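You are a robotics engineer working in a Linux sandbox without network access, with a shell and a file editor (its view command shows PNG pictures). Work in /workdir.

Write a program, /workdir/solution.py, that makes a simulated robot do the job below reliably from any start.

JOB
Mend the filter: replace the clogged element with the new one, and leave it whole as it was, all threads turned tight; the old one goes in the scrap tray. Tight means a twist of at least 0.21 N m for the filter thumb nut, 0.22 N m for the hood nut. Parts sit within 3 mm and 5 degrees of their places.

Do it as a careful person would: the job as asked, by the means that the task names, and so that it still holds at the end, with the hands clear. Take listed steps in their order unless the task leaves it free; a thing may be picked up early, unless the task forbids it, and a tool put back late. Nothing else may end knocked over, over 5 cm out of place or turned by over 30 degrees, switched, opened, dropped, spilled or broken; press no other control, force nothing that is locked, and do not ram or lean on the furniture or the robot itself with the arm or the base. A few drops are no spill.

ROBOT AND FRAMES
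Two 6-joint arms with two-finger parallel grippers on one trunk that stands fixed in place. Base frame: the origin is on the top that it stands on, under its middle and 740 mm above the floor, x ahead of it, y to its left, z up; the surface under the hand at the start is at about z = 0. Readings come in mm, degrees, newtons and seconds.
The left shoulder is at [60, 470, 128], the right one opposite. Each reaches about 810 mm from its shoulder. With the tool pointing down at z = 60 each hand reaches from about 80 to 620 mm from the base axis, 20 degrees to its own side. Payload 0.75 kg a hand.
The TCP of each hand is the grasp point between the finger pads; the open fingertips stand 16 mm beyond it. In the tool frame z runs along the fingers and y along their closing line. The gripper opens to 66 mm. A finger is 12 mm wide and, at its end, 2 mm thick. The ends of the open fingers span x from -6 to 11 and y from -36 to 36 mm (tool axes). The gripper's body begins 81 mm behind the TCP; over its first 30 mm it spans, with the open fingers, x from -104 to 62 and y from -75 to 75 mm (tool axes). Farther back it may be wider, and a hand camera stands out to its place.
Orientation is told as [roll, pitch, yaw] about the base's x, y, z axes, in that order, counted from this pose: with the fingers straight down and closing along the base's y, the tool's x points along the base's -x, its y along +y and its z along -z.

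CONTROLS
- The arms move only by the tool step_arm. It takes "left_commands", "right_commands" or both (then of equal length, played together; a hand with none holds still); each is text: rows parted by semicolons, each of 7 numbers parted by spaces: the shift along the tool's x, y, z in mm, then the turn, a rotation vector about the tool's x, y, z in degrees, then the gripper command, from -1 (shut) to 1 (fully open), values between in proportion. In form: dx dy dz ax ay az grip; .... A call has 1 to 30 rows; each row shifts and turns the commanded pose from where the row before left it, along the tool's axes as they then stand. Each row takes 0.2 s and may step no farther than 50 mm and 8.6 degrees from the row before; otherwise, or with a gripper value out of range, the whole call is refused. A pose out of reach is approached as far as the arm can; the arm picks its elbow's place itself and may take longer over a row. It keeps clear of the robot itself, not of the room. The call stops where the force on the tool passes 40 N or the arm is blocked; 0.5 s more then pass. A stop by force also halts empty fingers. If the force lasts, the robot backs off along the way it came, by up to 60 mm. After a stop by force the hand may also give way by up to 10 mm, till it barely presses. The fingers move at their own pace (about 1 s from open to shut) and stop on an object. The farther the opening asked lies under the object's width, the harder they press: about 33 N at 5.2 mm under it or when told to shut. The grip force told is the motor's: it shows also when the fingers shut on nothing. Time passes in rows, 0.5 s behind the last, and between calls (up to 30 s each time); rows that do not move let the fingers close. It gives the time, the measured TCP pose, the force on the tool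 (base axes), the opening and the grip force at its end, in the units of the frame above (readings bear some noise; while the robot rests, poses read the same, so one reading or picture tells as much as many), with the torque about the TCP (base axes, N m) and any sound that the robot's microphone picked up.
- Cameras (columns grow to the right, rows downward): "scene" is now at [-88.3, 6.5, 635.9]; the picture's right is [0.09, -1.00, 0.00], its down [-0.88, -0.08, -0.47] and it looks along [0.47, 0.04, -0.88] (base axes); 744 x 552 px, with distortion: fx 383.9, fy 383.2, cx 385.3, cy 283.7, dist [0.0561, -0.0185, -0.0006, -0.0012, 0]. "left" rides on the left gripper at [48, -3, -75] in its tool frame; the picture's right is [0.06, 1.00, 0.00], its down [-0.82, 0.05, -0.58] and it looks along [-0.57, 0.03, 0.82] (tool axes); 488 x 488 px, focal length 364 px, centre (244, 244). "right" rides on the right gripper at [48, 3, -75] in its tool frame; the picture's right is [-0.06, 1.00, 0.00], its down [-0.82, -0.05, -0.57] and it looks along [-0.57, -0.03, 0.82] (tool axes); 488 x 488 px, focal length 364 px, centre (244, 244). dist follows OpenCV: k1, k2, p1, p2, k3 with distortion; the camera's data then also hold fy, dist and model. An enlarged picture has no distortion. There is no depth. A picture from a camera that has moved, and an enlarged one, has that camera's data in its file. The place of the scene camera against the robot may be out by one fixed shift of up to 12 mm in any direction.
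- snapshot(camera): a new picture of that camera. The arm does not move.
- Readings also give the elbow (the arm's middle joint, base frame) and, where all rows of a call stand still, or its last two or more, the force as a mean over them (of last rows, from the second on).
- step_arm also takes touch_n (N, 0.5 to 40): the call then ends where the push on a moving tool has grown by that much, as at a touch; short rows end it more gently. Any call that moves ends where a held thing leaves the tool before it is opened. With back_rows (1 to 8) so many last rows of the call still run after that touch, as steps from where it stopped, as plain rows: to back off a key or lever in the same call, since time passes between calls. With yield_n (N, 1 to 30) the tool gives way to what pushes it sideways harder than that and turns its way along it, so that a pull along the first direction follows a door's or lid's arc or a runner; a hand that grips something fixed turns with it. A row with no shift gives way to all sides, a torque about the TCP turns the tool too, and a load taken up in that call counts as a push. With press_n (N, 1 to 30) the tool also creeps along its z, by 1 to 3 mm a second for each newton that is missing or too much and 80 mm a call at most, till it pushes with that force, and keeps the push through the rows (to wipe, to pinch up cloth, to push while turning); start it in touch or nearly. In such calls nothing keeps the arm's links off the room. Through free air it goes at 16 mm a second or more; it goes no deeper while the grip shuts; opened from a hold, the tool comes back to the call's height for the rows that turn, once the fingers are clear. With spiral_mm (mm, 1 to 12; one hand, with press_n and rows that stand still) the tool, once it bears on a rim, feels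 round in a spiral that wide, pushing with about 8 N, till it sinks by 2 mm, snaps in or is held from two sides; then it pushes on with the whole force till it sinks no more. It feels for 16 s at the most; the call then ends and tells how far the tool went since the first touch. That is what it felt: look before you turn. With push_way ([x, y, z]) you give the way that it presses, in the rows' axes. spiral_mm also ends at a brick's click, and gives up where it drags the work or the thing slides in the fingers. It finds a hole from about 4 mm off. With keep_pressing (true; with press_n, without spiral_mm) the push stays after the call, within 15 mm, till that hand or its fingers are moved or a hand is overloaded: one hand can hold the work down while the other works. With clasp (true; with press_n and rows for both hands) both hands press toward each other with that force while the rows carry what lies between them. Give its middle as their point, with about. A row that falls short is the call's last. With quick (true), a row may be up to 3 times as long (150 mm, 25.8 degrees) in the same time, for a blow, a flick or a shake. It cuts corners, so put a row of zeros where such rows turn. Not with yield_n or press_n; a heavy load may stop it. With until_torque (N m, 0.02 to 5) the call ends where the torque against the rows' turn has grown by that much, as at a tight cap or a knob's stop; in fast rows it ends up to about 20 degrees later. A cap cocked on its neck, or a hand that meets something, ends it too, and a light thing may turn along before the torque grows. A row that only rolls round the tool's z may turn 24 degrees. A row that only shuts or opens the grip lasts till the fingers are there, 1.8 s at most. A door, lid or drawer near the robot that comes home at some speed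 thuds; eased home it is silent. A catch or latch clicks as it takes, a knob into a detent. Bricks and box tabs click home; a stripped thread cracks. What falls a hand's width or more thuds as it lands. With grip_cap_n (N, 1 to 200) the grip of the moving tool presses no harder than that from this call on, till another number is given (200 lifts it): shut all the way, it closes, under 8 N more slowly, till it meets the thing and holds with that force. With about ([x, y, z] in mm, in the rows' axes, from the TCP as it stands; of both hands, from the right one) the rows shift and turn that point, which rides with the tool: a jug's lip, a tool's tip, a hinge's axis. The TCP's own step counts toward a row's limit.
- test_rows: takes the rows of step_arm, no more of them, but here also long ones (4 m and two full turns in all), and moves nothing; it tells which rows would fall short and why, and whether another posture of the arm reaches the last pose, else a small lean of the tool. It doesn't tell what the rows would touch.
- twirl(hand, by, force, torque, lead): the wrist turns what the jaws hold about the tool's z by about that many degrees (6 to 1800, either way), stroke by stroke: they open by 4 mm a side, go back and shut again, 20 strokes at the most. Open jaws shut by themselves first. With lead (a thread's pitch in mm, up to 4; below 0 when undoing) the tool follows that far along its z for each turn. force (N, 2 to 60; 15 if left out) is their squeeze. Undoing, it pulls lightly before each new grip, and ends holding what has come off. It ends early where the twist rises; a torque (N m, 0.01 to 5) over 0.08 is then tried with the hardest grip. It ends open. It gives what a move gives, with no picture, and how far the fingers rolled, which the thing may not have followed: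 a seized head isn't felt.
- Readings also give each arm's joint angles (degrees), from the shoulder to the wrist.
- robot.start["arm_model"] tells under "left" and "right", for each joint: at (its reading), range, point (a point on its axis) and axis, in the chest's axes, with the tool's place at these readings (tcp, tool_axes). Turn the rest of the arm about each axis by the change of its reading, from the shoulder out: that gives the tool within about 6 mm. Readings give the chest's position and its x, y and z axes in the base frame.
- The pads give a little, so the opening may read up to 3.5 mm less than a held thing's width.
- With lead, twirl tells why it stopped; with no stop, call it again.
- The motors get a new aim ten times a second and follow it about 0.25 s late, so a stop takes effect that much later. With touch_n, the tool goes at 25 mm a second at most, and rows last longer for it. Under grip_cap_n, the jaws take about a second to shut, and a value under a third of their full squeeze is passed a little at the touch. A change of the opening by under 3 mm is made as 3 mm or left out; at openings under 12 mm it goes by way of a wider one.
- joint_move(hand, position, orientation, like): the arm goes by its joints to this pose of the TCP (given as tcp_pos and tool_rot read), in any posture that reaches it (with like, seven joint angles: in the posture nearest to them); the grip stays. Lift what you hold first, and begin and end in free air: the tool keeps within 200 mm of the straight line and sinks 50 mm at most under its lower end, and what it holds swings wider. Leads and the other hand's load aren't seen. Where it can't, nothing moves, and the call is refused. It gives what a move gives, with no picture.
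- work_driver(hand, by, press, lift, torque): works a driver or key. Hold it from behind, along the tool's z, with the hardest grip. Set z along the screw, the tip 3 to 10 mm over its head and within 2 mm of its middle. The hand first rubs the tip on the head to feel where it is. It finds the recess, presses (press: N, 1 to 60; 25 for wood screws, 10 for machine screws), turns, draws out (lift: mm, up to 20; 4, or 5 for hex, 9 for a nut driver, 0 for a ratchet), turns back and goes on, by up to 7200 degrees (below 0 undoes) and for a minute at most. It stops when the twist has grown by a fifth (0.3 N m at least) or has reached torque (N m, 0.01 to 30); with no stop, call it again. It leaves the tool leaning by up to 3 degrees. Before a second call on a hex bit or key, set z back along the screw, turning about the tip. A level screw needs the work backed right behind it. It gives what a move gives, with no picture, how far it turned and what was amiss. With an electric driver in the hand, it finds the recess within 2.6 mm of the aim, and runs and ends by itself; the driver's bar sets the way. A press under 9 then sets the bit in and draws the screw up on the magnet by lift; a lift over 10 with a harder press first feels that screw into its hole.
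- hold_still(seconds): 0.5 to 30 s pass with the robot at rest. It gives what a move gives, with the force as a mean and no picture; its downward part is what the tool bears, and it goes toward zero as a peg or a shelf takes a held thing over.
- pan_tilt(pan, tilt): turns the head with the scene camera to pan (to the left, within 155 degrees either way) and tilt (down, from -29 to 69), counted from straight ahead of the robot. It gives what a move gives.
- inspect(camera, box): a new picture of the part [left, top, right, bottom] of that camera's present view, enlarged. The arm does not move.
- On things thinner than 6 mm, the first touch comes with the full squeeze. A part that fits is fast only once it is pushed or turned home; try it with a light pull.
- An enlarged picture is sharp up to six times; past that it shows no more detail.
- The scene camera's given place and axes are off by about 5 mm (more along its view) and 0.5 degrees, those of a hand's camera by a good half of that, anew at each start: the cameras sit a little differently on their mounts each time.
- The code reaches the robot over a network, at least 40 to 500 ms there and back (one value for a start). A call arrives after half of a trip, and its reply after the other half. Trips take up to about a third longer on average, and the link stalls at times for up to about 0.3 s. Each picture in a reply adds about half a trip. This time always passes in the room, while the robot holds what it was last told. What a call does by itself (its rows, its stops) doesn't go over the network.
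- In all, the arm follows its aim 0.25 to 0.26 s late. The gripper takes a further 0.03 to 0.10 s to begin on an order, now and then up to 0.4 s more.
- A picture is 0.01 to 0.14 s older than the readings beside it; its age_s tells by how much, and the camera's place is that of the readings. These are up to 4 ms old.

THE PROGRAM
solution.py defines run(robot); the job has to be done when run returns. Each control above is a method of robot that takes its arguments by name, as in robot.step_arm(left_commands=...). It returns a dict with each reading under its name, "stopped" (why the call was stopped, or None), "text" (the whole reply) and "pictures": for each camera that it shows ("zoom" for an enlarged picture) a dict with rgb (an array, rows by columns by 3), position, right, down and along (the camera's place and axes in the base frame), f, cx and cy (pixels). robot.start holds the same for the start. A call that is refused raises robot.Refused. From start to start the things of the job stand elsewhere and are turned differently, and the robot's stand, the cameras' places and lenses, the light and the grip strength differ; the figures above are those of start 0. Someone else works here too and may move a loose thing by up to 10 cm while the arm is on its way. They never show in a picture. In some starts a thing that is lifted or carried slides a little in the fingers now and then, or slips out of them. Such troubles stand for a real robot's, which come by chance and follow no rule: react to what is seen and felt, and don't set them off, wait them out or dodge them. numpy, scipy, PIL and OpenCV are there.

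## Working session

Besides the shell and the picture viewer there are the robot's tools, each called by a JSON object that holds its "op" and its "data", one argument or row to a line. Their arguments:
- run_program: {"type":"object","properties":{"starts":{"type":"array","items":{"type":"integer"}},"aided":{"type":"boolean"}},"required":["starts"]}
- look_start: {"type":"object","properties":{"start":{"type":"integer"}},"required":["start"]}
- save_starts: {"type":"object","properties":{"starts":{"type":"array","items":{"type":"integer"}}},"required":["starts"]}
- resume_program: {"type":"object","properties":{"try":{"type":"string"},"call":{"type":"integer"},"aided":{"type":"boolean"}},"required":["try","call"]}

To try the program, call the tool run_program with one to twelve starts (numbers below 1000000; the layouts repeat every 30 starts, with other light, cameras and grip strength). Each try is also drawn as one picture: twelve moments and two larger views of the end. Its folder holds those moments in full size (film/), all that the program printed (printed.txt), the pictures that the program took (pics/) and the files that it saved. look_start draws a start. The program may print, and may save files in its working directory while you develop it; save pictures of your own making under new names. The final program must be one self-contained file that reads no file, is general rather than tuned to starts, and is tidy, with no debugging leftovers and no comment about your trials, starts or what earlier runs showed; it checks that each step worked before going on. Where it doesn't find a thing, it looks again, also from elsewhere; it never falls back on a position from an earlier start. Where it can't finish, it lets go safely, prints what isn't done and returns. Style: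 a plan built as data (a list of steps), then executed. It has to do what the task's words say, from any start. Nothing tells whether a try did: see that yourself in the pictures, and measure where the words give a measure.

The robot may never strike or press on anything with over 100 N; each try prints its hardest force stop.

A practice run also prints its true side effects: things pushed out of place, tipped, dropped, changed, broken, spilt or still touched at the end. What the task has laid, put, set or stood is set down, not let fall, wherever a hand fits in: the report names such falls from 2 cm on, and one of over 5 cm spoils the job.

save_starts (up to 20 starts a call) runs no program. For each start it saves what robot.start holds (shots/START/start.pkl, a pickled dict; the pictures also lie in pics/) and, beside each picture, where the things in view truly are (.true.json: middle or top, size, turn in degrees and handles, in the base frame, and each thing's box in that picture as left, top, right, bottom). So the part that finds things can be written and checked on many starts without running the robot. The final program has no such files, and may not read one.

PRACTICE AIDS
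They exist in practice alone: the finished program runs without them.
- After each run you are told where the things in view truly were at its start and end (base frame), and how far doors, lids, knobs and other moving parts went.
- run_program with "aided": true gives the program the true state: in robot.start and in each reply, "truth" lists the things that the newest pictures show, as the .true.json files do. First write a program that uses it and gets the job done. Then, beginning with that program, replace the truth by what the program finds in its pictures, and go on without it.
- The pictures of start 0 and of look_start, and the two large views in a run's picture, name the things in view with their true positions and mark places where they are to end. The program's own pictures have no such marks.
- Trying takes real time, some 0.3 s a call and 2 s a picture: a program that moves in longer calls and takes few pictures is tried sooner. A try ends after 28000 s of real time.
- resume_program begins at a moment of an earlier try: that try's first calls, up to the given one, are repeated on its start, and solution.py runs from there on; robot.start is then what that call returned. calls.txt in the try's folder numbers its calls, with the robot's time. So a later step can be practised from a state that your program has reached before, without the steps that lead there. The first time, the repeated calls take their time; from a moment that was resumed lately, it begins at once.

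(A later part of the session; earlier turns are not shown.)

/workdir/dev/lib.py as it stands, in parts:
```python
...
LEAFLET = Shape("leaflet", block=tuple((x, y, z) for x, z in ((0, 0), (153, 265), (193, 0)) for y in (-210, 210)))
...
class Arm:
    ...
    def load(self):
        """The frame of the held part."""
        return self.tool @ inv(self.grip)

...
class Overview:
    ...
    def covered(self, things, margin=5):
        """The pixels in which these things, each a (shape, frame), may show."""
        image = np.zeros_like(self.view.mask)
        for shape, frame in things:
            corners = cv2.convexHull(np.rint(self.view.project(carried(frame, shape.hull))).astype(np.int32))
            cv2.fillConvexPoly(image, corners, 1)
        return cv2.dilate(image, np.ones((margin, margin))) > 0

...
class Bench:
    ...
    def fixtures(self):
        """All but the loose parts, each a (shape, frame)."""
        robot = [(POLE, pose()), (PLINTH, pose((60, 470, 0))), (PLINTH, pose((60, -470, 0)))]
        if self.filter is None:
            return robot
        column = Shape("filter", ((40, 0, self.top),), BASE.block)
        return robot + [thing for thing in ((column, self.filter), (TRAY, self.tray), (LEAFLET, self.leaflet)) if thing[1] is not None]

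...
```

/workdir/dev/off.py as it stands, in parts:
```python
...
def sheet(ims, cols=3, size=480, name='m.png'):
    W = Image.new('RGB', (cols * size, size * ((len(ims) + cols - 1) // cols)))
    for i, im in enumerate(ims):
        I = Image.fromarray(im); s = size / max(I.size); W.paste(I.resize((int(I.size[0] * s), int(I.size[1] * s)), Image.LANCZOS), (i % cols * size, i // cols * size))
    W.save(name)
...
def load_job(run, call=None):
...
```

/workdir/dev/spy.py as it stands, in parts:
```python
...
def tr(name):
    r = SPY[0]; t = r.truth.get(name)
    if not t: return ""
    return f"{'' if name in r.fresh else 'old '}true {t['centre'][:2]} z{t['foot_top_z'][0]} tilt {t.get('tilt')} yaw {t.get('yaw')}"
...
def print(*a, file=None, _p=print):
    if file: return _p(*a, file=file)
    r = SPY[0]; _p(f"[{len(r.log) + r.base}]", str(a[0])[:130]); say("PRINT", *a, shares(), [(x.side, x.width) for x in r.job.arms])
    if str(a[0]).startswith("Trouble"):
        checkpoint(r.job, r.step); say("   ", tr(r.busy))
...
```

{"op": "run_program", "data": {
  "starts": [3,7,11,12,18,21,22,23,24,25,26,27],
  "aided": true
}}

```text
start 3: the program ran to its end; ended at 1812 s after 974 calls; force stops 0; side effects: none; picture: runs/028_start3/film.png
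truly, at the start (base frame, mm): new element middle [164.0, -207.0, 23.0], turned 103.0 degrees; baffle disc middle [220.0, 0.0, 78.0], turned -90.0 degrees; charcoal cartridge middle [220.0, 0.0, 92.0], turned -90.0 degrees; filter hood middle [220.0, 0.0, 85.0], turned -90.0 degrees; hood nut middle [220.0, 0.0, 160.0], turned -90.0 degrees; clogged element middle [220.0, 0.0, 51.0], turned -90.0 degrees; scrap tray top [227.0, 161.0, 4.0], turned -92.0 degrees; filter leaflet middle [441.0, -137.0, 133.0], turned -102.0 degrees; scrap tray middle [227.0, 161.0, 15.0], turned -92.0 degrees
truly, at the end (base frame, mm): new element middle [220.0, 0.0, 51.0], turned 106.0 degrees; baffle disc middle [219.0, -1.0, 78.0], turned -117.0 degrees; charcoal cartridge middle [219.0, 0.0, 92.0], turned -67.0 degrees; filter hood middle [220.0, 0.0, 85.0], turned -94.0 degrees; hood nut middle [220.0, 0.0, 160.0], turned -6.0 degrees; clogged element middle [223.0, 157.0, 27.0], turned -82.0 degrees; scrap tray top [229.0, 159.0, 4.0], turned -92.0 degrees
[690] Trouble: the right arm was stopped (stopped in row 7 (right hand): the held thing left the tool; the commanded pose is now the mea
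[796] Trouble: the filter hood is not to be seen.
[974] The filter is mended.

start 7: the program ran to its end; ended at 2165 s after 1212 calls; force stops 0; side effects: none; picture: runs/028_start7/film.png
truly, at the start (base frame, mm): new element middle [123.0, -226.0, 23.0], turned -30.0 degrees; baffle disc middle [170.0, -50.0, 78.0], turned -90.0 degrees; charcoal cartridge middle [170.0, -50.0, 92.0], turned -90.0 degrees; filter hood middle [170.0, -50.0, 85.0], turned -90.0 degrees; hood nut middle [170.0, -50.0, 160.0], turned -90.0 degrees; clogged element middle [170.0, -50.0, 51.0], turned -90.0 degrees; scrap tray top [274.0, 130.0, 4.0], turned -84.0 degrees; filter leaflet middle [494.0, 13.0, 133.0], turned -99.0 degrees
truly, at the end (base frame, mm): new element middle [171.0, -49.0, 51.0], turned -31.0 degrees; baffle disc middle [170.0, -49.0, 78.0], turned -90.0 degrees; charcoal cartridge middle [170.0, -50.0, 92.0], turned -91.0 degrees; clamp disc middle [169.0, -50.0, 106.0], turned -89.0 degrees; filter hood middle [417.0, -603.0, 65.0], turned 178.0 degrees; filter thumb nut middle [170.0, -50.0, 118.0], turned -46.0 degrees; hood nut middle [205.0, -211.0, 10.0], turned 45.0 degrees; clogged element middle [270.0, 130.0, 27.0], turned -94.0 degrees
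[230] Trouble: the right arm was stopped (stopped in row 12 (right hand): the held thing left the tool; the commanded pose is now the me
[737] Trouble: the filter hood is not to be seen.
[830] Trouble: the filter hood is not to be seen.
[922] Trouble: the filter hood is not to be seen.
[1017] Trouble: the filter hood is not to be seen.
[1112] Trouble: the filter hood is not to be seen.
[1205] Trouble: the filter hood is not to be seen.
[1212] Not done: put on the hood; start the hood nut; tighten the hood nut; check the tray and take the hands away.

start 11: the program ran to its end; ended at 1548 s after 795 calls; force stops 0; side effects: none; picture: runs/028_start11/film.png
truly, at the start (base frame, mm): new element middle [104.0, -137.0, 23.0], turned 62.0 degrees; baffle disc middle [270.0, -50.0, 78.0], turned -90.0 degrees; charcoal cartridge middle [270.0, -50.0, 92.0], turned -90.0 degrees; filter hood middle [270.0, -50.0, 85.0], turned -90.0 degrees; hood nut middle [270.0, -50.0, 160.0], turned -90.0 degrees; clogged element middle [270.0, -50.0, 51.0], turned -90.0 degrees; scrap tray top [329.0, 183.0, 4.0], turned -59.0 degrees; scrap tray middle [329.0, 183.0, 15.0], turned -59.0 degrees; filter leaflet middle [542.0, -157.0, 133.0], turned -88.0 degrees
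truly, at the end (base frame, mm): new element middle [270.0, -49.0, 51.0], turned 42.0 degrees; baffle disc middle [269.0, -50.0, 78.0], turned -89.0 degrees; charcoal cartridge middle [269.0, -50.0, 92.0], turned -96.0 degrees; clamp disc middle [270.0, -51.0, 106.0], turned -40.0 degrees; filter hood middle [270.0, -49.0, 85.0], turned -99.0 degrees; filter thumb nut middle [270.0, -50.0, 118.0], turned 26.0 degrees; hood nut middle [270.0, -50.0, 160.0], turned -41.0 degrees; clogged element middle [325.0, 181.0, 27.0], turned -86.0 degrees; scrap tray top [329.0, 183.0, 4.0], turned -59.0 degrees
[795] The filter is mended.

start 12: the program ran to its end; ended at 2521 s after 1222 calls; force stops 0; side effects: none; picture: runs/028_start12/film.png
truly, at the start (base frame, mm): new element middle [127.0, 39.0, 23.0], turned -80.0 degrees; baffle disc middle [270.0, 0.0, 78.0], turned -90.0 degrees; charcoal cartridge middle [270.0, 0.0, 92.0], turned -90.0 degrees; filter hood middle [270.0, 0.0, 85.0], turned -90.0 degrees; hood nut middle [270.0, 0.0, 160.0], turned -90.0 degrees; clogged element middle [270.0, 0.0, 51.0], turned -90.0 degrees; scrap tray top [310.0, 245.0, 4.0], turned -103.0 degrees; scrap tray middle [310.0, 245.0, 15.0], turned -103.0 degrees; filter leaflet middle [533.0, 76.0, 133.0], turned -97.0 degrees
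truly, at the end (base frame, mm): new element middle [271.0, -1.0, 51.0], turned -63.0 degrees; baffle disc middle [270.0, 0.0, 78.0], turned -89.0 degrees; charcoal cartridge middle [270.0, 1.0, 92.0], turned -89.0 degrees; filter hood middle [271.0, 0.0, 85.0], turned -84.0 degrees; hood nut middle [270.0, 0.0, 160.0], turned -48.0 degrees; clogged element middle [306.0, 241.0, 27.0], turned -61.0 degrees; scrap tray top [311.0, 244.0, 4.0], turned -103.0 degrees; scrap tray middle [311.0, 244.0, 15.0], turned -103.0 degrees
[159] Trouble: the fingers missed the filter thumb nut.
[811] Trouble: the filter hood is not to be seen.
[909] Trouble: the filter hood is not to be seen.
[1007] Trouble: the filter hood is not to be seen.
[1222] The filter is mended.

start 18: the program ran to its end; ended at 2279 s after 1072 calls; force stops 0; side effects: none; picture: runs/028_start18/film.png
truly, at the start (base frame, mm): new element middle [184.0, -177.0, 23.0], turned -148.0 degrees; baffle disc middle [170.0, -50.0, 78.0], turned -90.0 degrees; charcoal cartridge middle [170.0, -50.0, 92.0], turned -90.0 degrees; filter hood middle [170.0, -50.0, 85.0], turned -90.0 degrees; hood nut middle [170.0, -50.0, 160.0], turned -90.0 degrees; clogged element middle [170.0, -50.0, 51.0], turned -90.0 degrees; scrap tray top [194.0, 191.0, 4.0], turned -115.0 degrees; filter leaflet middle [426.0, -173.0, 133.0], turned -101.0 degrees; scrap tray middle [194.0, 191.0, 15.0], turned -115.0 degrees
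truly, at the end (base frame, mm): new element middle [170.0, -49.0, 51.0], turned -140.0 degrees; baffle disc middle [169.0, -50.0, 78.0], turned -90.0 degrees; charcoal cartridge middle [170.0, -50.0, 92.0], turned -14.0 degrees; clamp disc middle [169.0, -50.0, 106.0], turned -115.0 degrees; filter hood middle [170.0, -50.0, 85.0], turned -90.0 degrees; hood nut middle [170.0, -50.0, 160.0], turned -48.0 degrees; clogged element middle [193.0, 191.0, 27.0], turned -86.0 degrees; scrap tray top [194.0, 192.0, 4.0], turned -115.0 degrees; filter leaflet middle [426.0, -173.0, 133.0], turned -101.0 degrees; gasket carton middle [600.0, -600.0, 35.0], turned -95.0 degrees
[508] Trouble: the clamp disc sits awry in the fingers.
[695] Trouble: the filter hood is not to be seen.
[798] Trouble: the filter hood is not to be seen.
[900] Trouble: the filter hood is not to be seen.
[1072] The filter is mended.

start 21: the program ran to its end; ended at 1632 s after 877 calls; force stops 0; side effects: none; picture: runs/028_start21/film.png
truly, at the start (base frame, mm): new element middle [148.0, -297.0, 23.0], turned -41.0 degrees; baffle disc middle [270.0, -100.0, 78.0], turned -90.0 degrees; charcoal cartridge middle [270.0, -100.0, 92.0], turned -90.0 degrees; filter hood middle [270.0, -100.0, 85.0], turned -90.0 degrees; hood nut middle [270.0, -100.0, 160.0], turned -90.0 degrees; clogged element middle [270.0, -100.0, 51.0], turned -90.0 degrees; scrap tray top [156.0, 32.0, 4.0], turned -96.0 degrees; filter leaflet middle [494.0, -111.0, 133.0], turned -84.0 degrees
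truly, at the end (base frame, mm): new element middle [269.0, -99.0, 51.0], turned -114.0 degrees; baffle disc middle [269.0, -100.0, 78.0], turned -86.0 degrees; charcoal cartridge middle [269.0, -100.0, 92.0], turned -83.0 degrees; clamp disc middle [269.0, -100.0, 106.0], turned -90.0 degrees; filter hood middle [270.0, -100.0, 85.0], turned -80.0 degrees; filter thumb nut middle [270.0, -100.0, 118.0], turned 30.0 degrees; hood nut middle [270.0, -100.0, 160.0], turned -18.0 degrees; clogged element middle [159.0, 33.0, 27.0], turned -71.0 degrees; scrap tray top [156.0, 34.0, 4.0], turned -96.0 degrees
[787] Trouble: the clogged element is not to be seen.
[812] Trouble: the clogged element is not to be seen.
[837] Trouble: the clogged element is not to be seen.
[851] Trouble: the clogged element is not to be seen.
[877] The filter is mended.

start 22: the program ran to its end; ended at 1856 s after 852 calls; force stops 0; side effects: none; picture: runs/028_start22/film.png
truly, at the start (base frame, mm): new element middle [215.0, -162.0, 23.0], turned 43.0 degrees; baffle disc middle [170.0, 0.0, 78.0], turned -90.0 degrees; charcoal cartridge middle [170.0, 0.0, 92.0], turned -90.0 degrees; filter hood middle [170.0, 0.0, 85.0], turned -90.0 degrees; hood nut middle [170.0, 0.0, 160.0], turned -90.0 degrees; clogged element middle [170.0, 0.0, 51.0], turned -90.0 degrees; scrap tray top [66.0, 225.0, 4.0], turned -110.0 degrees; filter leaflet middle [461.0, 3.0, 133.0], turned -78.0 degrees; scrap tray middle [66.0, 225.0, 15.0], turned -110.0 degrees
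truly, at the end (base frame, mm): new element middle [170.0, -1.0, 51.0], turned 61.0 degrees; baffle disc middle [170.0, -1.0, 78.0], turned -91.0 degrees; charcoal cartridge middle [170.0, -1.0, 92.0], turned -91.0 degrees; filter hood middle [169.0, 0.0, 85.0], turned -89.0 degrees; hood nut middle [170.0, 0.0, 160.0], turned 46.0 degrees; clogged element middle [63.0, 220.0, 27.0], turned -102.0 degrees; scrap tray top [66.0, 221.0, 4.0], turned -110.0 degrees; gasket carton middle [600.0, -550.0, 35.0], turned -95.0 degrees
[852] The filter is mended.

start 23: the program ran to its end; ended at 1458 s after 772 calls; force stops 0; side effects: none; picture: runs/028_start23/film.png
truly, at the start (base frame, mm): new element middle [189.0, -320.0, 23.0], turned -45.0 degrees; baffle disc middle [270.0, -100.0, 78.0], turned -90.0 degrees; charcoal cartridge middle [270.0, -100.0, 92.0], turned -90.0 degrees; filter hood middle [270.0, -100.0, 85.0], turned -90.0 degrees; hood nut middle [270.0, -100.0, 160.0], turned -90.0 degrees; clogged element middle [270.0, -100.0, 51.0], turned -90.0 degrees; scrap tray top [157.0, 130.0, 4.0], turned -130.0 degrees; filter leaflet middle [512.0, -234.0, 133.0], turned -98.0 degrees
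truly, at the end (base frame, mm): new element middle [270.0, -99.0, 51.0], turned -59.0 degrees; baffle disc middle [270.0, -101.0, 78.0], turned -90.0 degrees; charcoal cartridge middle [270.0, -101.0, 92.0], turned -80.0 degrees; clamp disc middle [270.0, -101.0, 106.0], turned -85.0 degrees; filter hood middle [269.0, -100.0, 85.0], turned -96.0 degrees; filter thumb nut middle [270.0, -100.0, 118.0], turned 41.0 degrees; hood nut middle [270.0, -100.0, 160.0], turned -19.0 degrees; clogged element middle [161.0, 131.0, 27.0], turned -69.0 degrees; scrap tray top [158.0, 131.0, 4.0], turned -130.0 degrees; filter leaflet middle [512.0, -234.0, 133.0], turned -98.0 degrees
[772] The filter is mended.

start 24: the program ran to its end; ended at 1846 s after 825 calls; force stops 1, the hardest at 40 N; side effects: none; picture: runs/028_start24/film.png
truly, at the start (base frame, mm): new element middle [320.0, -257.0, 23.0], turned 6.0 degrees; baffle disc middle [270.0, -100.0, 78.0], turned -90.0 degrees; charcoal cartridge middle [270.0, -100.0, 92.0], turned -90.0 degrees; filter hood middle [270.0, -100.0, 85.0], turned -90.0 degrees; hood nut middle [270.0, -100.0, 160.0], turned -90.0 degrees; clogged element middle [270.0, -100.0, 51.0], turned -90.0 degrees; scrap tray top [290.0, 93.0, 4.0], turned -83.0 degrees; filter leaflet middle [620.0, -149.0, 133.0], turned -87.0 degrees
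truly, at the end (base frame, mm): new element middle [271.0, -99.0, 51.0], turned 28.0 degrees; baffle disc middle [270.0, -100.0, 78.0], turned -105.0 degrees; charcoal cartridge middle [270.0, -100.0, 92.0], turned -90.0 degrees; clamp disc middle [270.0, -101.0, 106.0], turned -99.0 degrees; filter hood middle [270.0, -99.0, 85.0], turned -84.0 degrees; filter thumb nut middle [270.0, -100.0, 118.0], turned 32.0 degrees; hood nut middle [270.0, -100.0, 160.0], turned -31.0 degrees; clogged element middle [287.0, 94.0, 27.0], turned -87.0 degrees
[393] Trouble: the baffle disc is not where it was.
[825] The filter is mended.

start 25: the program ran to its end; ended at 1524 s after 794 calls; force stops 0; side effects: none; picture: runs/028_start25/film.png
truly, at the start (base frame, mm): new element middle [76.0, -226.0, 23.0], turned 152.0 degrees; baffle disc middle [220.0, -100.0, 78.0], turned -90.0 degrees; charcoal cartridge middle [220.0, -100.0, 92.0], turned -90.0 degrees; filter hood middle [220.0, -100.0, 85.0], turned -90.0 degrees; hood nut middle [220.0, -100.0, 160.0], turned -90.0 degrees; clogged element middle [220.0, -100.0, 51.0], turned -90.0 degrees; scrap tray top [140.0, 95.0, 4.0], turned -74.0 degrees; filter leaflet middle [580.0, -188.0, 133.0], turned -96.0 degrees
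truly, at the end (base frame, mm): new element middle [220.0, -99.0, 51.0], turned 118.0 degrees; baffle disc middle [219.0, -100.0, 78.0], turned -90.0 degrees; charcoal cartridge middle [220.0, -100.0, 92.0], turned -89.0 degrees; clamp disc middle [220.0, -101.0, 106.0], turned -90.0 degrees; filter hood middle [220.0, -100.0, 85.0], turned -89.0 degrees; filter thumb nut middle [220.0, -100.0, 118.0], turned 28.0 degrees; hood nut middle [220.0, -100.0, 160.0], turned -23.0 degrees; clogged element middle [137.0, 96.0, 27.0], turned -75.0 degrees; scrap tray top [140.0, 95.0, 4.0], turned -74.0 degrees
[340] Trouble: the new element is not where it was.
[794] The filter is mended.

start 26: the program ran to its end; ended at 2564 s after 1471 calls; force stops 3, the hardest at 47 N; side effects: none; picture: runs/028_start26/film.png
truly, at the start (base frame, mm): new element middle [110.0, -205.0, 23.0], turned 3.0 degrees; baffle disc middle [220.0, -50.0, 78.0], turned -90.0 degrees; charcoal cartridge middle [220.0, -50.0, 92.0], turned -90.0 degrees; filter hood middle [220.0, -50.0, 85.0], turned -90.0 degrees; hood nut middle [220.0, -50.0, 160.0], turned -90.0 degrees; clogged element middle [220.0, -50.0, 51.0], turned -90.0 degrees; scrap tray top [346.0, 173.0, 4.0], turned -128.0 degrees; filter leaflet middle [445.0, -168.0, 133.0], turned -93.0 degrees; scrap tray middle [346.0, 173.0, 15.0], turned -128.0 degrees
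truly, at the end (base frame, mm): new element middle [220.0, -49.0, 51.0], turned -29.0 degrees; baffle disc middle [219.0, -50.0, 78.0], turned -96.0 degrees; charcoal cartridge middle [219.0, -50.0, 92.0], turned -89.0 degrees; filter hood middle [220.0, -49.0, 85.0], turned -93.0 degrees; hood nut middle [220.0, -50.0, 160.0], turned -36.0 degrees; clogged element middle [339.0, 179.0, 27.0], turned -176.0 degrees; scrap tray top [348.0, 176.0, 4.0], turned -128.0 degrees
[191] Trouble: the right arm was stopped (stopped in row 9 (right hand): the held thing left the tool; the commanded pose is now the mea
[410] Trouble: the right arm was stopped (stopped in row 1 (right hand): the force on the tool passed its limit at 47 N (the readings ar
[465] Trouble: the right arm was stopped (stopped in row 16 (right hand): the arm was blocked; the commanded pose is now the measured on
[479] Trouble: the right arm was stopped (stopped in row 30 (right hand): the force on the tool passed its limit at 40 N (the readings a
[566] Trouble: the right arm was stopped (stopped in row 1 (right hand): the force on the tool passed its limit at 40 N (the readings ar
[657] Trouble: the new element is not where it was.
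[1090] Trouble: the filter hood is not where it was.
[1195] Trouble: the filter hood is not to be seen.
[1296] Trouble: the filter hood is not to be seen.
[1471] The filter is mended.

start 27: the program ran to its end; ended at 1701 s after 780 calls; force stops 0; side effects: none; picture: runs/028_start27/film.png
truly, at the start (base frame, mm): new element middle [230.0, -144.0, 23.0], turned 172.0 degrees; baffle disc middle [270.0, 50.0, 78.0], turned -90.0 degrees; charcoal cartridge middle [270.0, 50.0, 92.0], turned -90.0 degrees; filter hood middle [270.0, 50.0, 85.0], turned -90.0 degrees; hood nut middle [270.0, 50.0, 160.0], turned -90.0 degrees; clogged element middle [270.0, 50.0, 51.0], turned -90.0 degrees; scrap tray top [160.0, 256.0, 4.0], turned -69.0 degrees; scrap tray middle [160.0, 256.0, 15.0], turned -69.0 degrees; filter leaflet middle [543.0, 27.0, 133.0], turned -110.0 degrees
truly, at the end (base frame, mm): new element middle [270.0, 49.0, 51.0], turned -176.0 degrees; baffle disc middle [270.0, 50.0, 78.0], turned -90.0 degrees; charcoal cartridge middle [271.0, 50.0, 92.0], turned -84.0 degrees; filter hood middle [270.0, 51.0, 85.0], turned -92.0 degrees; hood nut middle [270.0, 50.0, 160.0], turned -25.0 degrees; clogged element middle [161.0, 250.0, 27.0], turned -91.0 degrees; scrap tray top [161.0, 252.0, 4.0], turned -69.0 degrees; scrap tray middle [161.0, 252.0, 15.0], turned -69.0 degrees
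[780] The filter is mended.
```

```bash
cd /workdir && cat > dev/tr.sh <<'EOF'
#!/bin/bash
# usage: tr.sh run_start [before] [after] [which troubles]
grep -n -B${2:-4} -A${3:-6} -m${4:-1} "PRINT Trouble" /workdir/runs/$1/log.txt | cut -d- -f2- | sed 's/^[0-9]*://' | cut -c1-230
EOF
chmod +x dev/tr.sh; for s in 3 7 12 18; do echo "--- $s"; dev/tr.sh 028_start$s 3 7; done
```

```text
--- 3
[685]   part [0.74] [ 438.8 -581.8   -0.7] true [447.0, -577.0] z0.0 tilt 0 yaw -178.0
[689]   grasp right w 26.8 miss [0.6 0.4 0.3]
[690]     stopped: stopped in row 7 (right hand): the held thing left the tool; the commanded pose is now the measured one
[690] PRINT Trouble: the right arm was stopped (stopped in row 7 (right hand): the held thing left the tool; the commanded pose is now the measured one). [] [('right', 0.0), ('left', 65.6)]
[690]     true [447.0, -577.0] z0.0 tilt 0 yaw -178.0
[698]     !! MOVED filter hood [447.0, -577.0, 65.0] -> [452.0, -580.0, 65.0] tilt 0
[698]   tray 1.00 [223.9 149.5] old true [229.0, 159.0] z0.0 tilt 0 yaw -92.0
[701]   on table scene [0.93, 0.79, 0.29, 0.26, 0.25, 0.24, 0.23, 0.18, 0.11] {'hood nut': [84.0, -168.0, 0.0], 'clogged element': [220.0, 149.0, 4.0]}
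[702]   on rod? filter hood [0.15] None true [452.0, -580.0] z0.0 tilt 0 yaw -180.0
[702]   survey {'hood nut': ([84.0, -168.0, 0.0], 0), 'clogged element': ([220.0, 149.0, 4.0], 0)} tray [223.9 149.5] leaflet [ 346.  -127.7]
[706]   on table right [0.31] {'hood nut': [84.0, -168.0, 0.0], 'clogged element': [220.0, 149.0, 4.0]}
--- 7
[221]   top clamp disc 0.89 [ 0.1 -0.1  0.2] tilt 0.2 of 102.0 true [170.0, -50.0] z102.0 tilt 0 yaw -90.0
[229]   grasp right w 37.8 miss [-0.2 -0.1 -2. ]
[230]     stopped: stopped in row 12 (right hand): the held thing left the tool; the commanded pose is now the measured one
[230] PRINT Trouble: the right arm was stopped (stopped in row 12 (right hand): the held thing left the tool; the commanded pose is now the measured one). [] [('right', 0.0), ('left', 66.0)]
[230]     true [170.0, -50.0] z102.0 tilt 0 yaw -90.0
[240]   tray 1.00 [276.2 130.5] old true [274.0, 130.0] z0.0 tilt 0 yaw -84.0
[244]   on table scene [0.96, 0.84, 0.71, 0.39, 0.35, 0.35, 0.32, 0.3, 0.28] {'filter thumb nut': [272.0, -257.0, 0.0], 'hood nut': [211.0, -211.0, 0.0], 'new element': [129.0, -226.0, 0.0]}
[245]   on rod? clamp disc [0.88] 102.13969993802358 true [170.0, -50.0] z102.0 tilt 0 yaw -88.0
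[245]   survey {'filter thumb nut': ([272.0, -257.0, 0.0], 0), 'hood nut': ([211.0, -211.0, 0.0], 0), 'new element': ([129.0, -226.0, 0.0], 0)} tray [276.2 130.5] leaflet [406.   28.8]
[248]   on table right [] {'filter thumb nut': [272.0, -257.0, 0.0], 'hood nut': [211.0, -211.0, 0.0], 'new element': [129.0, -226.0, 0.0]}
[252]   on table right [0.32] {'filter thumb nut': [272.0, -257.0, 0.0], 'hood nut': [211.0, -211.0, 0.0], 'new element': [129.0, -226.0, 0.0]}
--- 12
[150] == set_aside filter thumb nut t 325.7
[156]   cal left 0.80 [-0.1 -0.2 -0.5] [-0.3 -0.5  0.3  3.1 -0.3 -2.   5.5 13.6  0.5]
[156]   top filter thumb nut 0.92 [ 0.2 -0.2 -0.1] tilt 0.2 of 111.0 true [270.0, 0.0] z111.0 tilt 0 yaw -90.0
[159] PRINT Trouble: the fingers missed the filter thumb nut. [] [('right', 66.0), ('left', 38.4)]
[159]     true [270.0, 0.0] z111.0 tilt 0 yaw -90.0
[170]   tray 1.00 [307.8 250.2] true [310.0, 245.0] z0.0 tilt 0 yaw -103.0
[173]   on table scene [0.84, 0.73, 0.25, 0.15, 0.14, 0.13, 0.1, 0.1, 0.09] {'hood nut': [123.0, 131.0, 0.0], 'new element': [127.0, 47.0, 0.0]}
[174]   on rod? filter hood [0.14] None true [465.0, 564.0] z0.0 tilt 0 yaw -6.0
[174]   survey {'hood nut': ([123.0, 131.0, 0.0], 0), 'new element': ([127.0, 47.0, 0.0], 0)} tray [307.8 250.2] leaflet [439.6  95. ]
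[179]   on table right [0.25, 0.23] {'hood nut': [123.0, 131.0, 0.0], 'new element': [127.0, 47.0, 0.0]}
[182]   on table right [] {'hood nut': [123.0, 131.0, 0.0], 'new element': [127.0, 47.0, 0.0]}
--- 18
[499]   part [0.8] [ 396.5 -482.3   -2.9] true [397.0, -477.0] z0.0 tilt 0 yaw 118.0
[503]   part [0.64] [ 396.2 -482.    -1.3] true [397.0, -477.0] z0.0 tilt 0 yaw 118.0
[505]   grasp right w 38.5 miss [-0.2 -0.3  1.2]
[508] PRINT Trouble: the clamp disc sits awry in the fingers. [0.46, 0.48] [('right', 38.5), ('left', 65.9)]
[508]     true [399.0, -478.0] z22.0 tilt 1 yaw 118.0
[517]   tray 1.00 [187.3 187.4] true [194.0, 192.0] z0.0 tilt 0 yaw -115.0
[520]   on table scene [0.88, 0.81, 0.8, 0.41, 0.31, 0.28, 0.21, 0.21, 0.16] {'hood nut': [92.0, -225.0, 0.0], 'filter thumb nut': [197.0, -271.0, 0.0], 'clogged element': [188.0, 187.0, 4.0]}
[520]   survey {'hood nut': ([92.0, -225.0, 0.0], 0), 'filter thumb nut': ([197.0, -271.0, 0.0], 0), 'clogged element': ([188.0, 187.0, 4.0], 0)} tray [187.3 187.4] leaflet [ 329.  -159.9]
[525]   on table left [0.33] {'hood nut': [92.0, -225.0, 0.0], 'filter thumb nut': [197.0, -271.0, 0.0], 'clogged element': [188.0, 187.0, 4.0]}
[529]   on table left [0.29] {'hood nut': [92.0, -225.0, 0.0], 'filter thumb nut': [197.0, -271.0, 0.0], 'clogged element': [188.0, 187.0, 4.0]}
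[533]   on table left [0.02] {'hood nut': [92.0, -225.0, 0.0], 'filter thumb nut': [197.0, -271.0, 0.0], 'clogged element': [188.0, 187.0, 4.0]}
```

```bash
cd /workdir && echo "--- 21"; dev/tr.sh 028_start21 5 7; echo "--- 26"; dev/tr.sh 028_start26 3 8 6 | cut -c1-200
```

```text
--- 21
[780]   top hood nut 0.85 [ 0.2 -0.2  0.8] tilt 0.4 of 150.0 true [270.0, -100.0] z150.0 tilt 0 yaw -18.0
[780] == withdraw None t 1489.9
[785]   tray 1.00 [159.7  29.1] old true [156.0, 34.0] z0.0 tilt 0 yaw -96.0
[787]   on table scene [0.77, 0.29] {}
[787]   survey {} tray [159.7  29.1] leaflet [ 403.9 -124.9]
[787] PRINT Trouble: the clogged element is not to be seen. [] [('right', 58.8), ('left', 66.0)]
[787]     
[793]   tray 1.00 [159.7  29. ] old true [156.0, 34.0] z0.0 tilt 0 yaw -96.0
[795]   on table scene [0.76, 0.28] {}
[795]   survey {} tray [159.7  29. ] leaflet [ 405.1 -125.9]
[798]   on table right [] {}
[802]   on table right [0.2] {}
[806]   on table right [0.51] {'clogged element': [161.0, 30.0, 4.0]}
--- 26
[186]   grasp right w 26.9 miss [-0.5 -0.5 -0.3]
[190]   feel False F [ 0.4 -1.2 -7.7] tw 0.04 tool [220.7 -61.2 151.7]
[191]     stopped: stopped in row 9 (right hand): the held thing left the tool; the commanded pose is now the measured one
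[191] PRINT Trouble: the right arm was stopped (stopped in row 9 (right hand): the held thing left the tool; the commanded pose is now the measured one). [] [('right', 0.0), ('left', 66.0)]
[191]     true [220.0, -50.0] z111.0 tilt 0 yaw -90.0
[201]   tray 1.00 [341.1 162.5] old true [346.0, 173.0] z0.0 tilt 0 yaw -128.0
[204]   on table scene [0.83, 0.7, 0.41, 0.27, 0.25, 0.18, 0.18, 0.16, 0.16] {'hood nut': [214.0, -227.0, 0.0], 'new element': [108.0, -215.0, 0.0]}
[205]   on rod? filter thumb nut [0.87] 119.0 true [220.0, -50.0] z119.0 tilt 0 yaw 152.0
[206]   on rod? filter hood [0.18] None true [411.0, -588.0] z0.0 tilt 0 yaw 180.0
[206]   survey {'hood nut': ([214.0, -227.0, 0.0], 0), 'new element': ([108.0, -215.0, 0.0], 0)} tray [341.1 162.5] leaflet [ 350.8 -174.9]
[211]   on table right [0.17, 0.11] {'hood nut': [214.0, -227.0, 0.0], 'new element': [108.0, -215.0, 0.0]}
[216]   on table right [0.26, 0.23] {'hood nut': [214.0, -227.0, 0.0], 'new element': [108.0, -215.0, 0.0]}
-
[402]   load [0.87] slid [-0.3  0.  -0.8] [ 0.3 -0.6  0. ] w 52.0 at [219.9 -61.7 172.1] true [220.0, -51.0] z171.0 tilt 0 yaw -91.0
[406]   load [0.95] slid [-0.1  0.   5. ] [ 0.2  0.5 -0. ] w 51.0 at [ 424.6 -496.5   48.5] true [424.0, -485.0] z47.0 tilt 2 yaw 166.0
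[410]     stopped: stopped in row 1 (right hand): the force on the tool passed its limit at 47 N (the readings are from after the stop); the commanded pose is now the measured one
[410] PRINT Trouble: the right arm was stopped (stopped in row 1 (right hand): the force on the tool passed its limit at 47 N (the readings are from after the stop); the commanded pose is now the meas
[410]     true [424.0, -485.0] z47.0 tilt 2 yaw 166.0
[419]   tray 1.00 [341.1 162.4] old true [346.0, 173.0] z0.0 tilt 0 yaw -128.0
[426]   on table scene [0.98, 0.95, 0.83, 0.71, 0.69, 0.47, 0.42, 0.34, 0.32] {'charcoal cartridge': [321.0, -499.0, 0.0], 'filter thumb nut': [79.0, -135.0, 0.0], 'hood nut': [214.0, -227.0, 0.0], 'n
[426]   survey {'charcoal cartridge': ([321.0, -499.0, 0.0], 0), 'filter thumb nut': ([79.0, -135.0, 0.0], 0), 'hood nut': ([214.0, -227.0, 0.0], 0), 'new element': ([108.0, -215.0, 0.0], 0), 'filter 
[429]   load [0.96] slid [-0.1  0.   5.1] [ 0.1  0.4 -0. ] w 51.0 at [ 242.7 -570.6   52.4] true [242.0, -560.0] z52.0 tilt 1 yaw 167.0
[433]   feel True F [-3.3  3.3 25.8] tw 0.10 load [ 244.2 -568.5   -1. ]
[437]   part [0.96] [ 244.4 -568.7   -0.7] true [243.0, -558.0] z0.0 tilt 0 yaw 167.0
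[438] == scrap clogged element t 839.7
-
[461]   load [0.83] slid [-0.5 -0.2 -1.8] [-0.2 -0.8 -0. ] w 47.8 at [321.4  93.   32. ] true [319.0, 104.0] z30.0 tilt 1 yaw -159.0
[463]   shows_tray True 0.23 775 0
[465]     stopped: stopped in row 16 (right hand): the arm was blocked; the commanded pose is now the measured one
[465] PRINT Trouble: the right arm was stopped (stopped in row 16 (right hand): the arm was blocked; the commanded pose is now the measured one). [] [('right', 47.6), ('left', 66.0)]
[465]     true [319.0, 104.0] z30.0 tilt 1 yaw -159.0
[473]   tray 0.32 [308.3 166.2] true [348.0, 176.0] z0.0 tilt 0 yaw -128.0
[477]   on table scene [0.98, 0.98, 0.95, 0.29, 0.28, 0.28, 0.27, 0.25, 0.24] {'charcoal cartridge': [321.0, -500.0, 0.0], 'baffle disc': [242.0, -572.0, 0.0], 'filter thumb nut': [79.0, -135.0, 0.0]}
[478]   on rod? new element [0.15] None true [110.0, -205.0] z0.0 tilt 0 yaw 3.0
[478]   survey {'charcoal cartridge': ([321.0, -500.0, 0.0], 0), 'baffle disc': ([242.0, -572.0, 0.0], 0), 'filter thumb nut': ([79.0, -135.0, 0.0], 0)} tray False leaflet [ 350.4 -178.4]
[479]     stopped: stopped in row 30 (right hand): the force on the tool passed its limit at 40 N (the readings are from after the stop); the commanded pose is now the measured one
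[479] PRINT Trouble: the right arm was stopped (stopped in row 30 (right hand): the force on the tool passed its limit at 40 N (the readings are from after the stop); the commanded pose is now the mea
[479]     true [329.0, 216.0] z20.0 tilt 64 yaw 132.0
[486]   tray 1.00 [343.3 166.4] old true [348.0, 176.0] z0.0 tilt 0 yaw -128.0
[493]   on table scene [0.98, 0.96, 0.93, 0.81, 0.71, 0.63, 0.45, 0.44, 0.38] {'baffle disc': [242.0, -572.0, 0.0], 'charcoal cartridge': [321.0, -499.0, 0.0], 'filter thumb nut': [79.0, -135.0, 0.0],
[493]   survey {'baffle disc': ([242.0, -572.0, 0.0], 0), 'charcoal cartridge': ([321.0, -499.0, 0.0], 0), 'filter thumb nut': ([79.0, -135.0, 0.0], 0), 'hood nut': ([214.0, -227.0, 0.0], 0), 'new ele
[500]   on table left [0.33] {'baffle disc': [242.0, -572.0, 0.0], 'charcoal cartridge': [321.0, -499.0, 0.0], 'filter thumb nut': [79.0, -135.0, 0.0], 'hood nut': [214.0, -227.0, 0.0], 'new element':
[506]   on table left [0.21, 0.16, 0.15] {'baffle disc': [242.0, -572.0, 0.0], 'charcoal cartridge': [321.0, -499.0, 0.0], 'filter thumb nut': [79.0, -135.0, 0.0], 'hood nut': [214.0, -227.0, 0.0], 'n
[511]   on table left [0.16, 0.0] {'baffle disc': [242.0, -572.0, 0.0], 'charcoal cartridge': [321.0, -499.0, 0.0], 'filter thumb nut': [79.0, -135.0, 0.0], 'hood nut': [214.0, -227.0, 0.0], 'new elem
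[517]   on table left [0.27, 0.2, 0.0] {'baffle disc': [242.0, -572.0, 0.0], 'charcoal cartridge': [321.0, -499.0, 0.0], 'filter thumb nut': [79.0, -135.0, 0.0], 'hood nut': [214.0, -227.0, 0.0], 'new
-
[564]     !! MOVED filter hood [416.0, -593.0, 65.0] -> [420.0, -595.0, 65.0] tilt 0
[564]   part [0.88] [ 430.3 -496.     0.7] true [430.0, -486.0] z0.0 tilt 0 yaw -143.0
[566]     stopped: stopped in row 1 (right hand): the force on the tool passed its limit at 40 N (the readings are from after the stop); the commanded pose is now the measured one
[566] PRINT Trouble: the right arm was stopped (stopped in row 1 (right hand): the force on the tool passed its limit at 40 N (the readings are from after the stop); the commanded pose is now the meas
[566]     true [430.0, -486.0] z0.0 tilt 0 yaw -143.0
[576]     !! MOVED filter hood [420.0, -595.0, 65.0] -> [429.0, -600.0, 65.0] tilt 0
[576]   tray 1.00 [342.9 167.4] old true [348.0, 176.0] z0.0 tilt 0 yaw -128.0
[588]   on table scene [0.98, 0.98, 0.96, 0.9, 0.9, 0.84, 0.73, 0.73, 0.71] {'baffle disc': [242.0, -571.0, 0.0], 'charcoal cartridge': [320.0, -499.0, 0.0], 'filter thumb nut': [78.0, -135.0, 0.0], '
[588]   survey {'baffle disc': ([242.0, -571.0, 0.0], 0), 'charcoal cartridge': ([320.0, -499.0, 0.0], 0), 'filter thumb nut': ([78.0, -135.0, 0.0], 0), 'clogged element': ([431.0, -500.0, 0.0], 0), '
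[591]   part [0.78] [ 431.7 -497.1   -0.9] true [432.0, -488.0] z0.0 tilt 0 yaw -144.0
[595]   part [0.83] [ 431.8 -497.1   -0.4] true [432.0, -488.0] z0.0 tilt 0 yaw -144.0
[598]   grasp right w 48.1 miss [-1.1 -0.5 -0. ]
-
[648]   feel True F [-0.9 -1.4  8.5] tw 0.07 load [342.  168.9   6.5]
[652]   part [0.84] [340.4 168.6   6.2] true [339.0, 179.0] z4.0 tilt 0 yaw -176.0
[653] == put_on new element t 1178.5
[657] PRINT Trouble: the new element is not where it was. [0.02] [('right', 65.8), ('left', 66.0)]
[657]     true [28.0, -216.0] z0.0 tilt 0 yaw 1.0
[666]   tray 1.00 [341.9 164.7] old true [348.0, 176.0] z0.0 tilt 0 yaw -128.0
[674]   on table scene [1.0, 0.97, 0.95, 0.86, 0.86, 0.79, 0.67, 0.67, 0.63] {'charcoal cartridge': [321.0, -499.0, 0.0], 'baffle disc': [243.0, -572.0, 0.0], 'filter thumb nut': [79.0, -135.0, 0.0], 
[674]   survey {'charcoal cartridge': ([321.0, -499.0, 0.0], 0), 'baffle disc': ([243.0, -572.0, 0.0], 0), 'filter thumb nut': ([79.0, -135.0, 0.0], 0), 'clogged element': ([339.0, 169.0, 4.0], 0), 'h
[679]   on table right [0.25, 0.07] {'charcoal cartridge': [321.0, -499.0, 0.0], 'baffle disc': [243.0, -572.0, 0.0], 'filter thumb nut': [79.0, -135.0, 0.0], 'clogged element': [339.0, 169.0, 4.0], '
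[685]   on table right [0.17, 0.15, 0.11] {'charcoal cartridge': [321.0, -499.0, 0.0], 'baffle disc': [243.0, -572.0, 0.0], 'filter thumb nut': [79.0, -135.0, 0.0], 'clogged element': [339.0, 169.0, 4
[690]   on table right [0.12, 0.07] {'charcoal cartridge': [321.0, -499.0, 0.0], 'baffle disc': [243.0, -572.0, 0.0], 'filter thumb nut': [79.0, -135.0, 0.0], 'clogged element': [339.0, 169.0, 4.0], '
[697]   on table left [0.19, 0.14] {'charcoal cartridge': [321.0, -499.0, 0.0], 'baffle disc': [243.0, -572.0, 0.0], 'filter thumb nut': [79.0, -135.0, 0.0], 'clogged element': [339.0, 169.0, 4.0], 'h
```

```bash
cd /workdir/dev && cat > g1.py <<'EOF'
from off import *
ims = []
for run, call in (('028_start3', 796), ('028_start7', 737), ('028_start12', 811), ('028_start18', 695), ('028_start26', 410), ('028_start21', 787)):
    J = load_job(run, call); O = J.bench.overview; v = O.view
    solid = np.uint8(~O.bare & ~O.red & ~O.covered(J.bench.fixtures()[:4] + [(LEAFLET, J.bench.leaflet)])) & v.mask
    im = v.rgb.astype(np.uint8).copy(); im2 = im.copy(); im2[solid > 0] = (0, 0, 255)
    x = 20 if '12' in run else 250 if '21' in run else 450
    y = 230 if '21' in run else 110
    ims += [im[y:y + 200, x:x + 280], im2[y:y + 200, x:x + 280]]
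sheet(ims, 4, 400)
EOF
python3 g1.py; sed -n '/^\[406\]/,/^\[410\]/p;/^\[438\]/,/^\[465\]/p' ../runs/028_start26/log.txt | cut -c1-200; python3 - <<'EOF'
import pickle
L = pickle.load(open('/workdir/runs/028_start26/log.pkl','rb'))
for i in list(range(405,411))+list(range(457,466)):
    n,k,r = L[i]; c = k.get('right_commands','')
    print(i+1, n, c.count(';')+1, r.get('right_tcp_pos'), r.get('right_tool_rot'), r.get('right_ft_force'), r.get('right_joint angles'), (r.get('stopped') or '')[:40])
print(L[458][2]['text'][:600])
EOF
```

```text
[406]   load [0.95] slid [-0.1  0.   5. ] [ 0.2  0.5 -0. ] w 51.0 at [ 424.6 -496.5   48.5] true [424.0, -485.0] z47.0 tilt 2 yaw 166.0
[410]     stopped: stopped in row 1 (right hand): the force on the tool passed its limit at 47 N (the readings are from after the stop); the commanded pose is now the measured one
[438] == scrap clogged element t 839.7
[445]   cal right 0.84 [-0.8  0.1 -1.2] [ 0.5 -0.4 -0.  -1.9 -0.9 -2.3 -4.2 -8.  -1.9]
[445]   top clogged element 0.88 [-0.1 -0.4  0.3] tilt 0.2 of 28.0 true [220.0, -50.0] z28.0 tilt 0 yaw -90.0
[453]   grasp right w 47.8 miss [-0.4  0.2  1. ]
[456]   load [0.79] slid [-0.7 -0.2 -1.7] [-0.2 -0.8 -0. ] w 47.8 at [216.8 -58.3 174.3] true [217.0, -48.0] z173.0 tilt 1 yaw -91.0
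[461]   load [0.83] slid [-0.5 -0.2 -1.8] [-0.2 -0.8 -0. ] w 47.8 at [321.4  93.   32. ] true [319.0, 104.0] z30.0 tilt 1 yaw -159.0
[463]   shows_tray True 0.23 775 0
[465]     stopped: stopped in row 16 (right hand): the arm was blocked; the commanded pose is now the measured one
406 snapshot 1 None None None None 
407 step_arm 9 [427.0, -485.3, 40.2] [0.4, 0.7, -33.7] [1.5, 0.0, 20.4] [-2.8, 12.1, 0.0, 112.2, 0.8, 56.2, 30.4] 
408 step_arm 1 [429.0, -486.5, 39.7] [0.3, -0.3, -34.0] [1.0, 4.2, 30.7] [-2.6, 12.0, 0.0, 112.5, 0.2, 55.2, 31.2] 
409 step_arm 1 [427.3, -485.9, 39.6] [0.2, 0.2, -33.0] [-9.9, 4.3, 31.5] [-2.6, 12.0, 0.0, 112.4, 0.4, 55.7, 30.1] 
410 step_arm 1 [427.2, -485.4, 40.3] [0.5, 0.4, -32.9] [0.1, 0.5, 0.9] [-2.8, 12.0, 0.0, 112.4, 0.8, 55.9, 29.6] stopped in row 1 (right hand): the force
411 hold_still 1 [427.2, -485.4, 40.4] [0.5, 0.4, -32.9] [0.1, -0.5, 0.7] [-2.8, 11.9, 0.0, 112.4, 0.8, 55.9, 29.6] 
458 step_arm 30 [301.6, 84.5, 132.7] [0.5, -32.1, -2.8] [-5.7, -26.7, -5.6] [76.3, 54.0, 0.0, 27.1, -31.3, 91.3, 76.1] 
459 step_arm 9 [316.0, 98.3, 79.8] [0.3, -32.0, -2.6] [-2.1, -8.4, 0.9] [75.3, 62.8, 0.0, 20.2, -31.1, 89.4, 76.0] 
460 step_arm 1 [315.9, 98.0, 72.7] [-0.4, -31.9, -2.1] [5.6, 23.9, 0.1] [75.3, 62.8, 0.0, 21.4, -31.1, 88.7, 76.2] 
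461 snapshot 1 None None None None 
462 pan_tilt 1 [316.0, 98.0, 72.8] [-0.4, -31.9, -2.1] [5.5, 23.3, -1.0] [75.3, 62.8, 0.0, 21.5, -31.1, 88.7, 76.2] 
463 snapshot 1 None None None None 
464 step_arm 13 [325.0, 108.1, 72.1] [3.1, -33.6, -4.2] [-3.2, -3.5, 16.0] [75.0, 68.0, 0.0, 11.7, -32.2, 89.7, 75.4] 
465 step_arm 19 [327.9, 196.6, 99.5] [17.6, 36.7, -91.3] [-0.6, 1.3, 2.8] [69.7, 71.8, 0.0, 1.4, -6.4, 67.1, 167.3] stopped in row 16 (right hand): the arm 
466 hold_still 1 [327.1, 194.8, 97.6] [17.4, 36.0, -91.6] [0.1, 0.6, -0.9] [69.7, 71.8, 0.0, 1.5, -6.4, 67.7, 167.3] 
clock: 889.5
left_tcp_pos: [252.0, 533.4, 304.8]
left_tool_rot: [-0.7, -3.5, 14.4]
left_ft_force: [-0.6, 0.8, 0.0]
left_wrist_torque: [-0.02, 0.03, -0.03]
left_gripper_width: 66.0
left_gripper_force: 0.0
left_joint angles: [-19.2, -29.8, 0.0, 103.1, 1.0, 103.3, -4.6]
left_elbow: [-32.1, 438.1, 417.9]
right_tcp_pos: [316.0, 98.3, 79.8]
right_tool_rot: [0.3, -32.0, -2.6]
right_ft_force: [-2.1, -8.4, 0.9]
right_wrist_torque: [-0.2, -0.01, -0.11]
right_gripper_width: 47.8
right_gripper_force: 33.6
right_joint angles: [75.3, 62.8, 0.0, 20.2, -31.1, 89.4, 76.0]
right_elbow: [135.0, -185.9, 212.0]
ri
```

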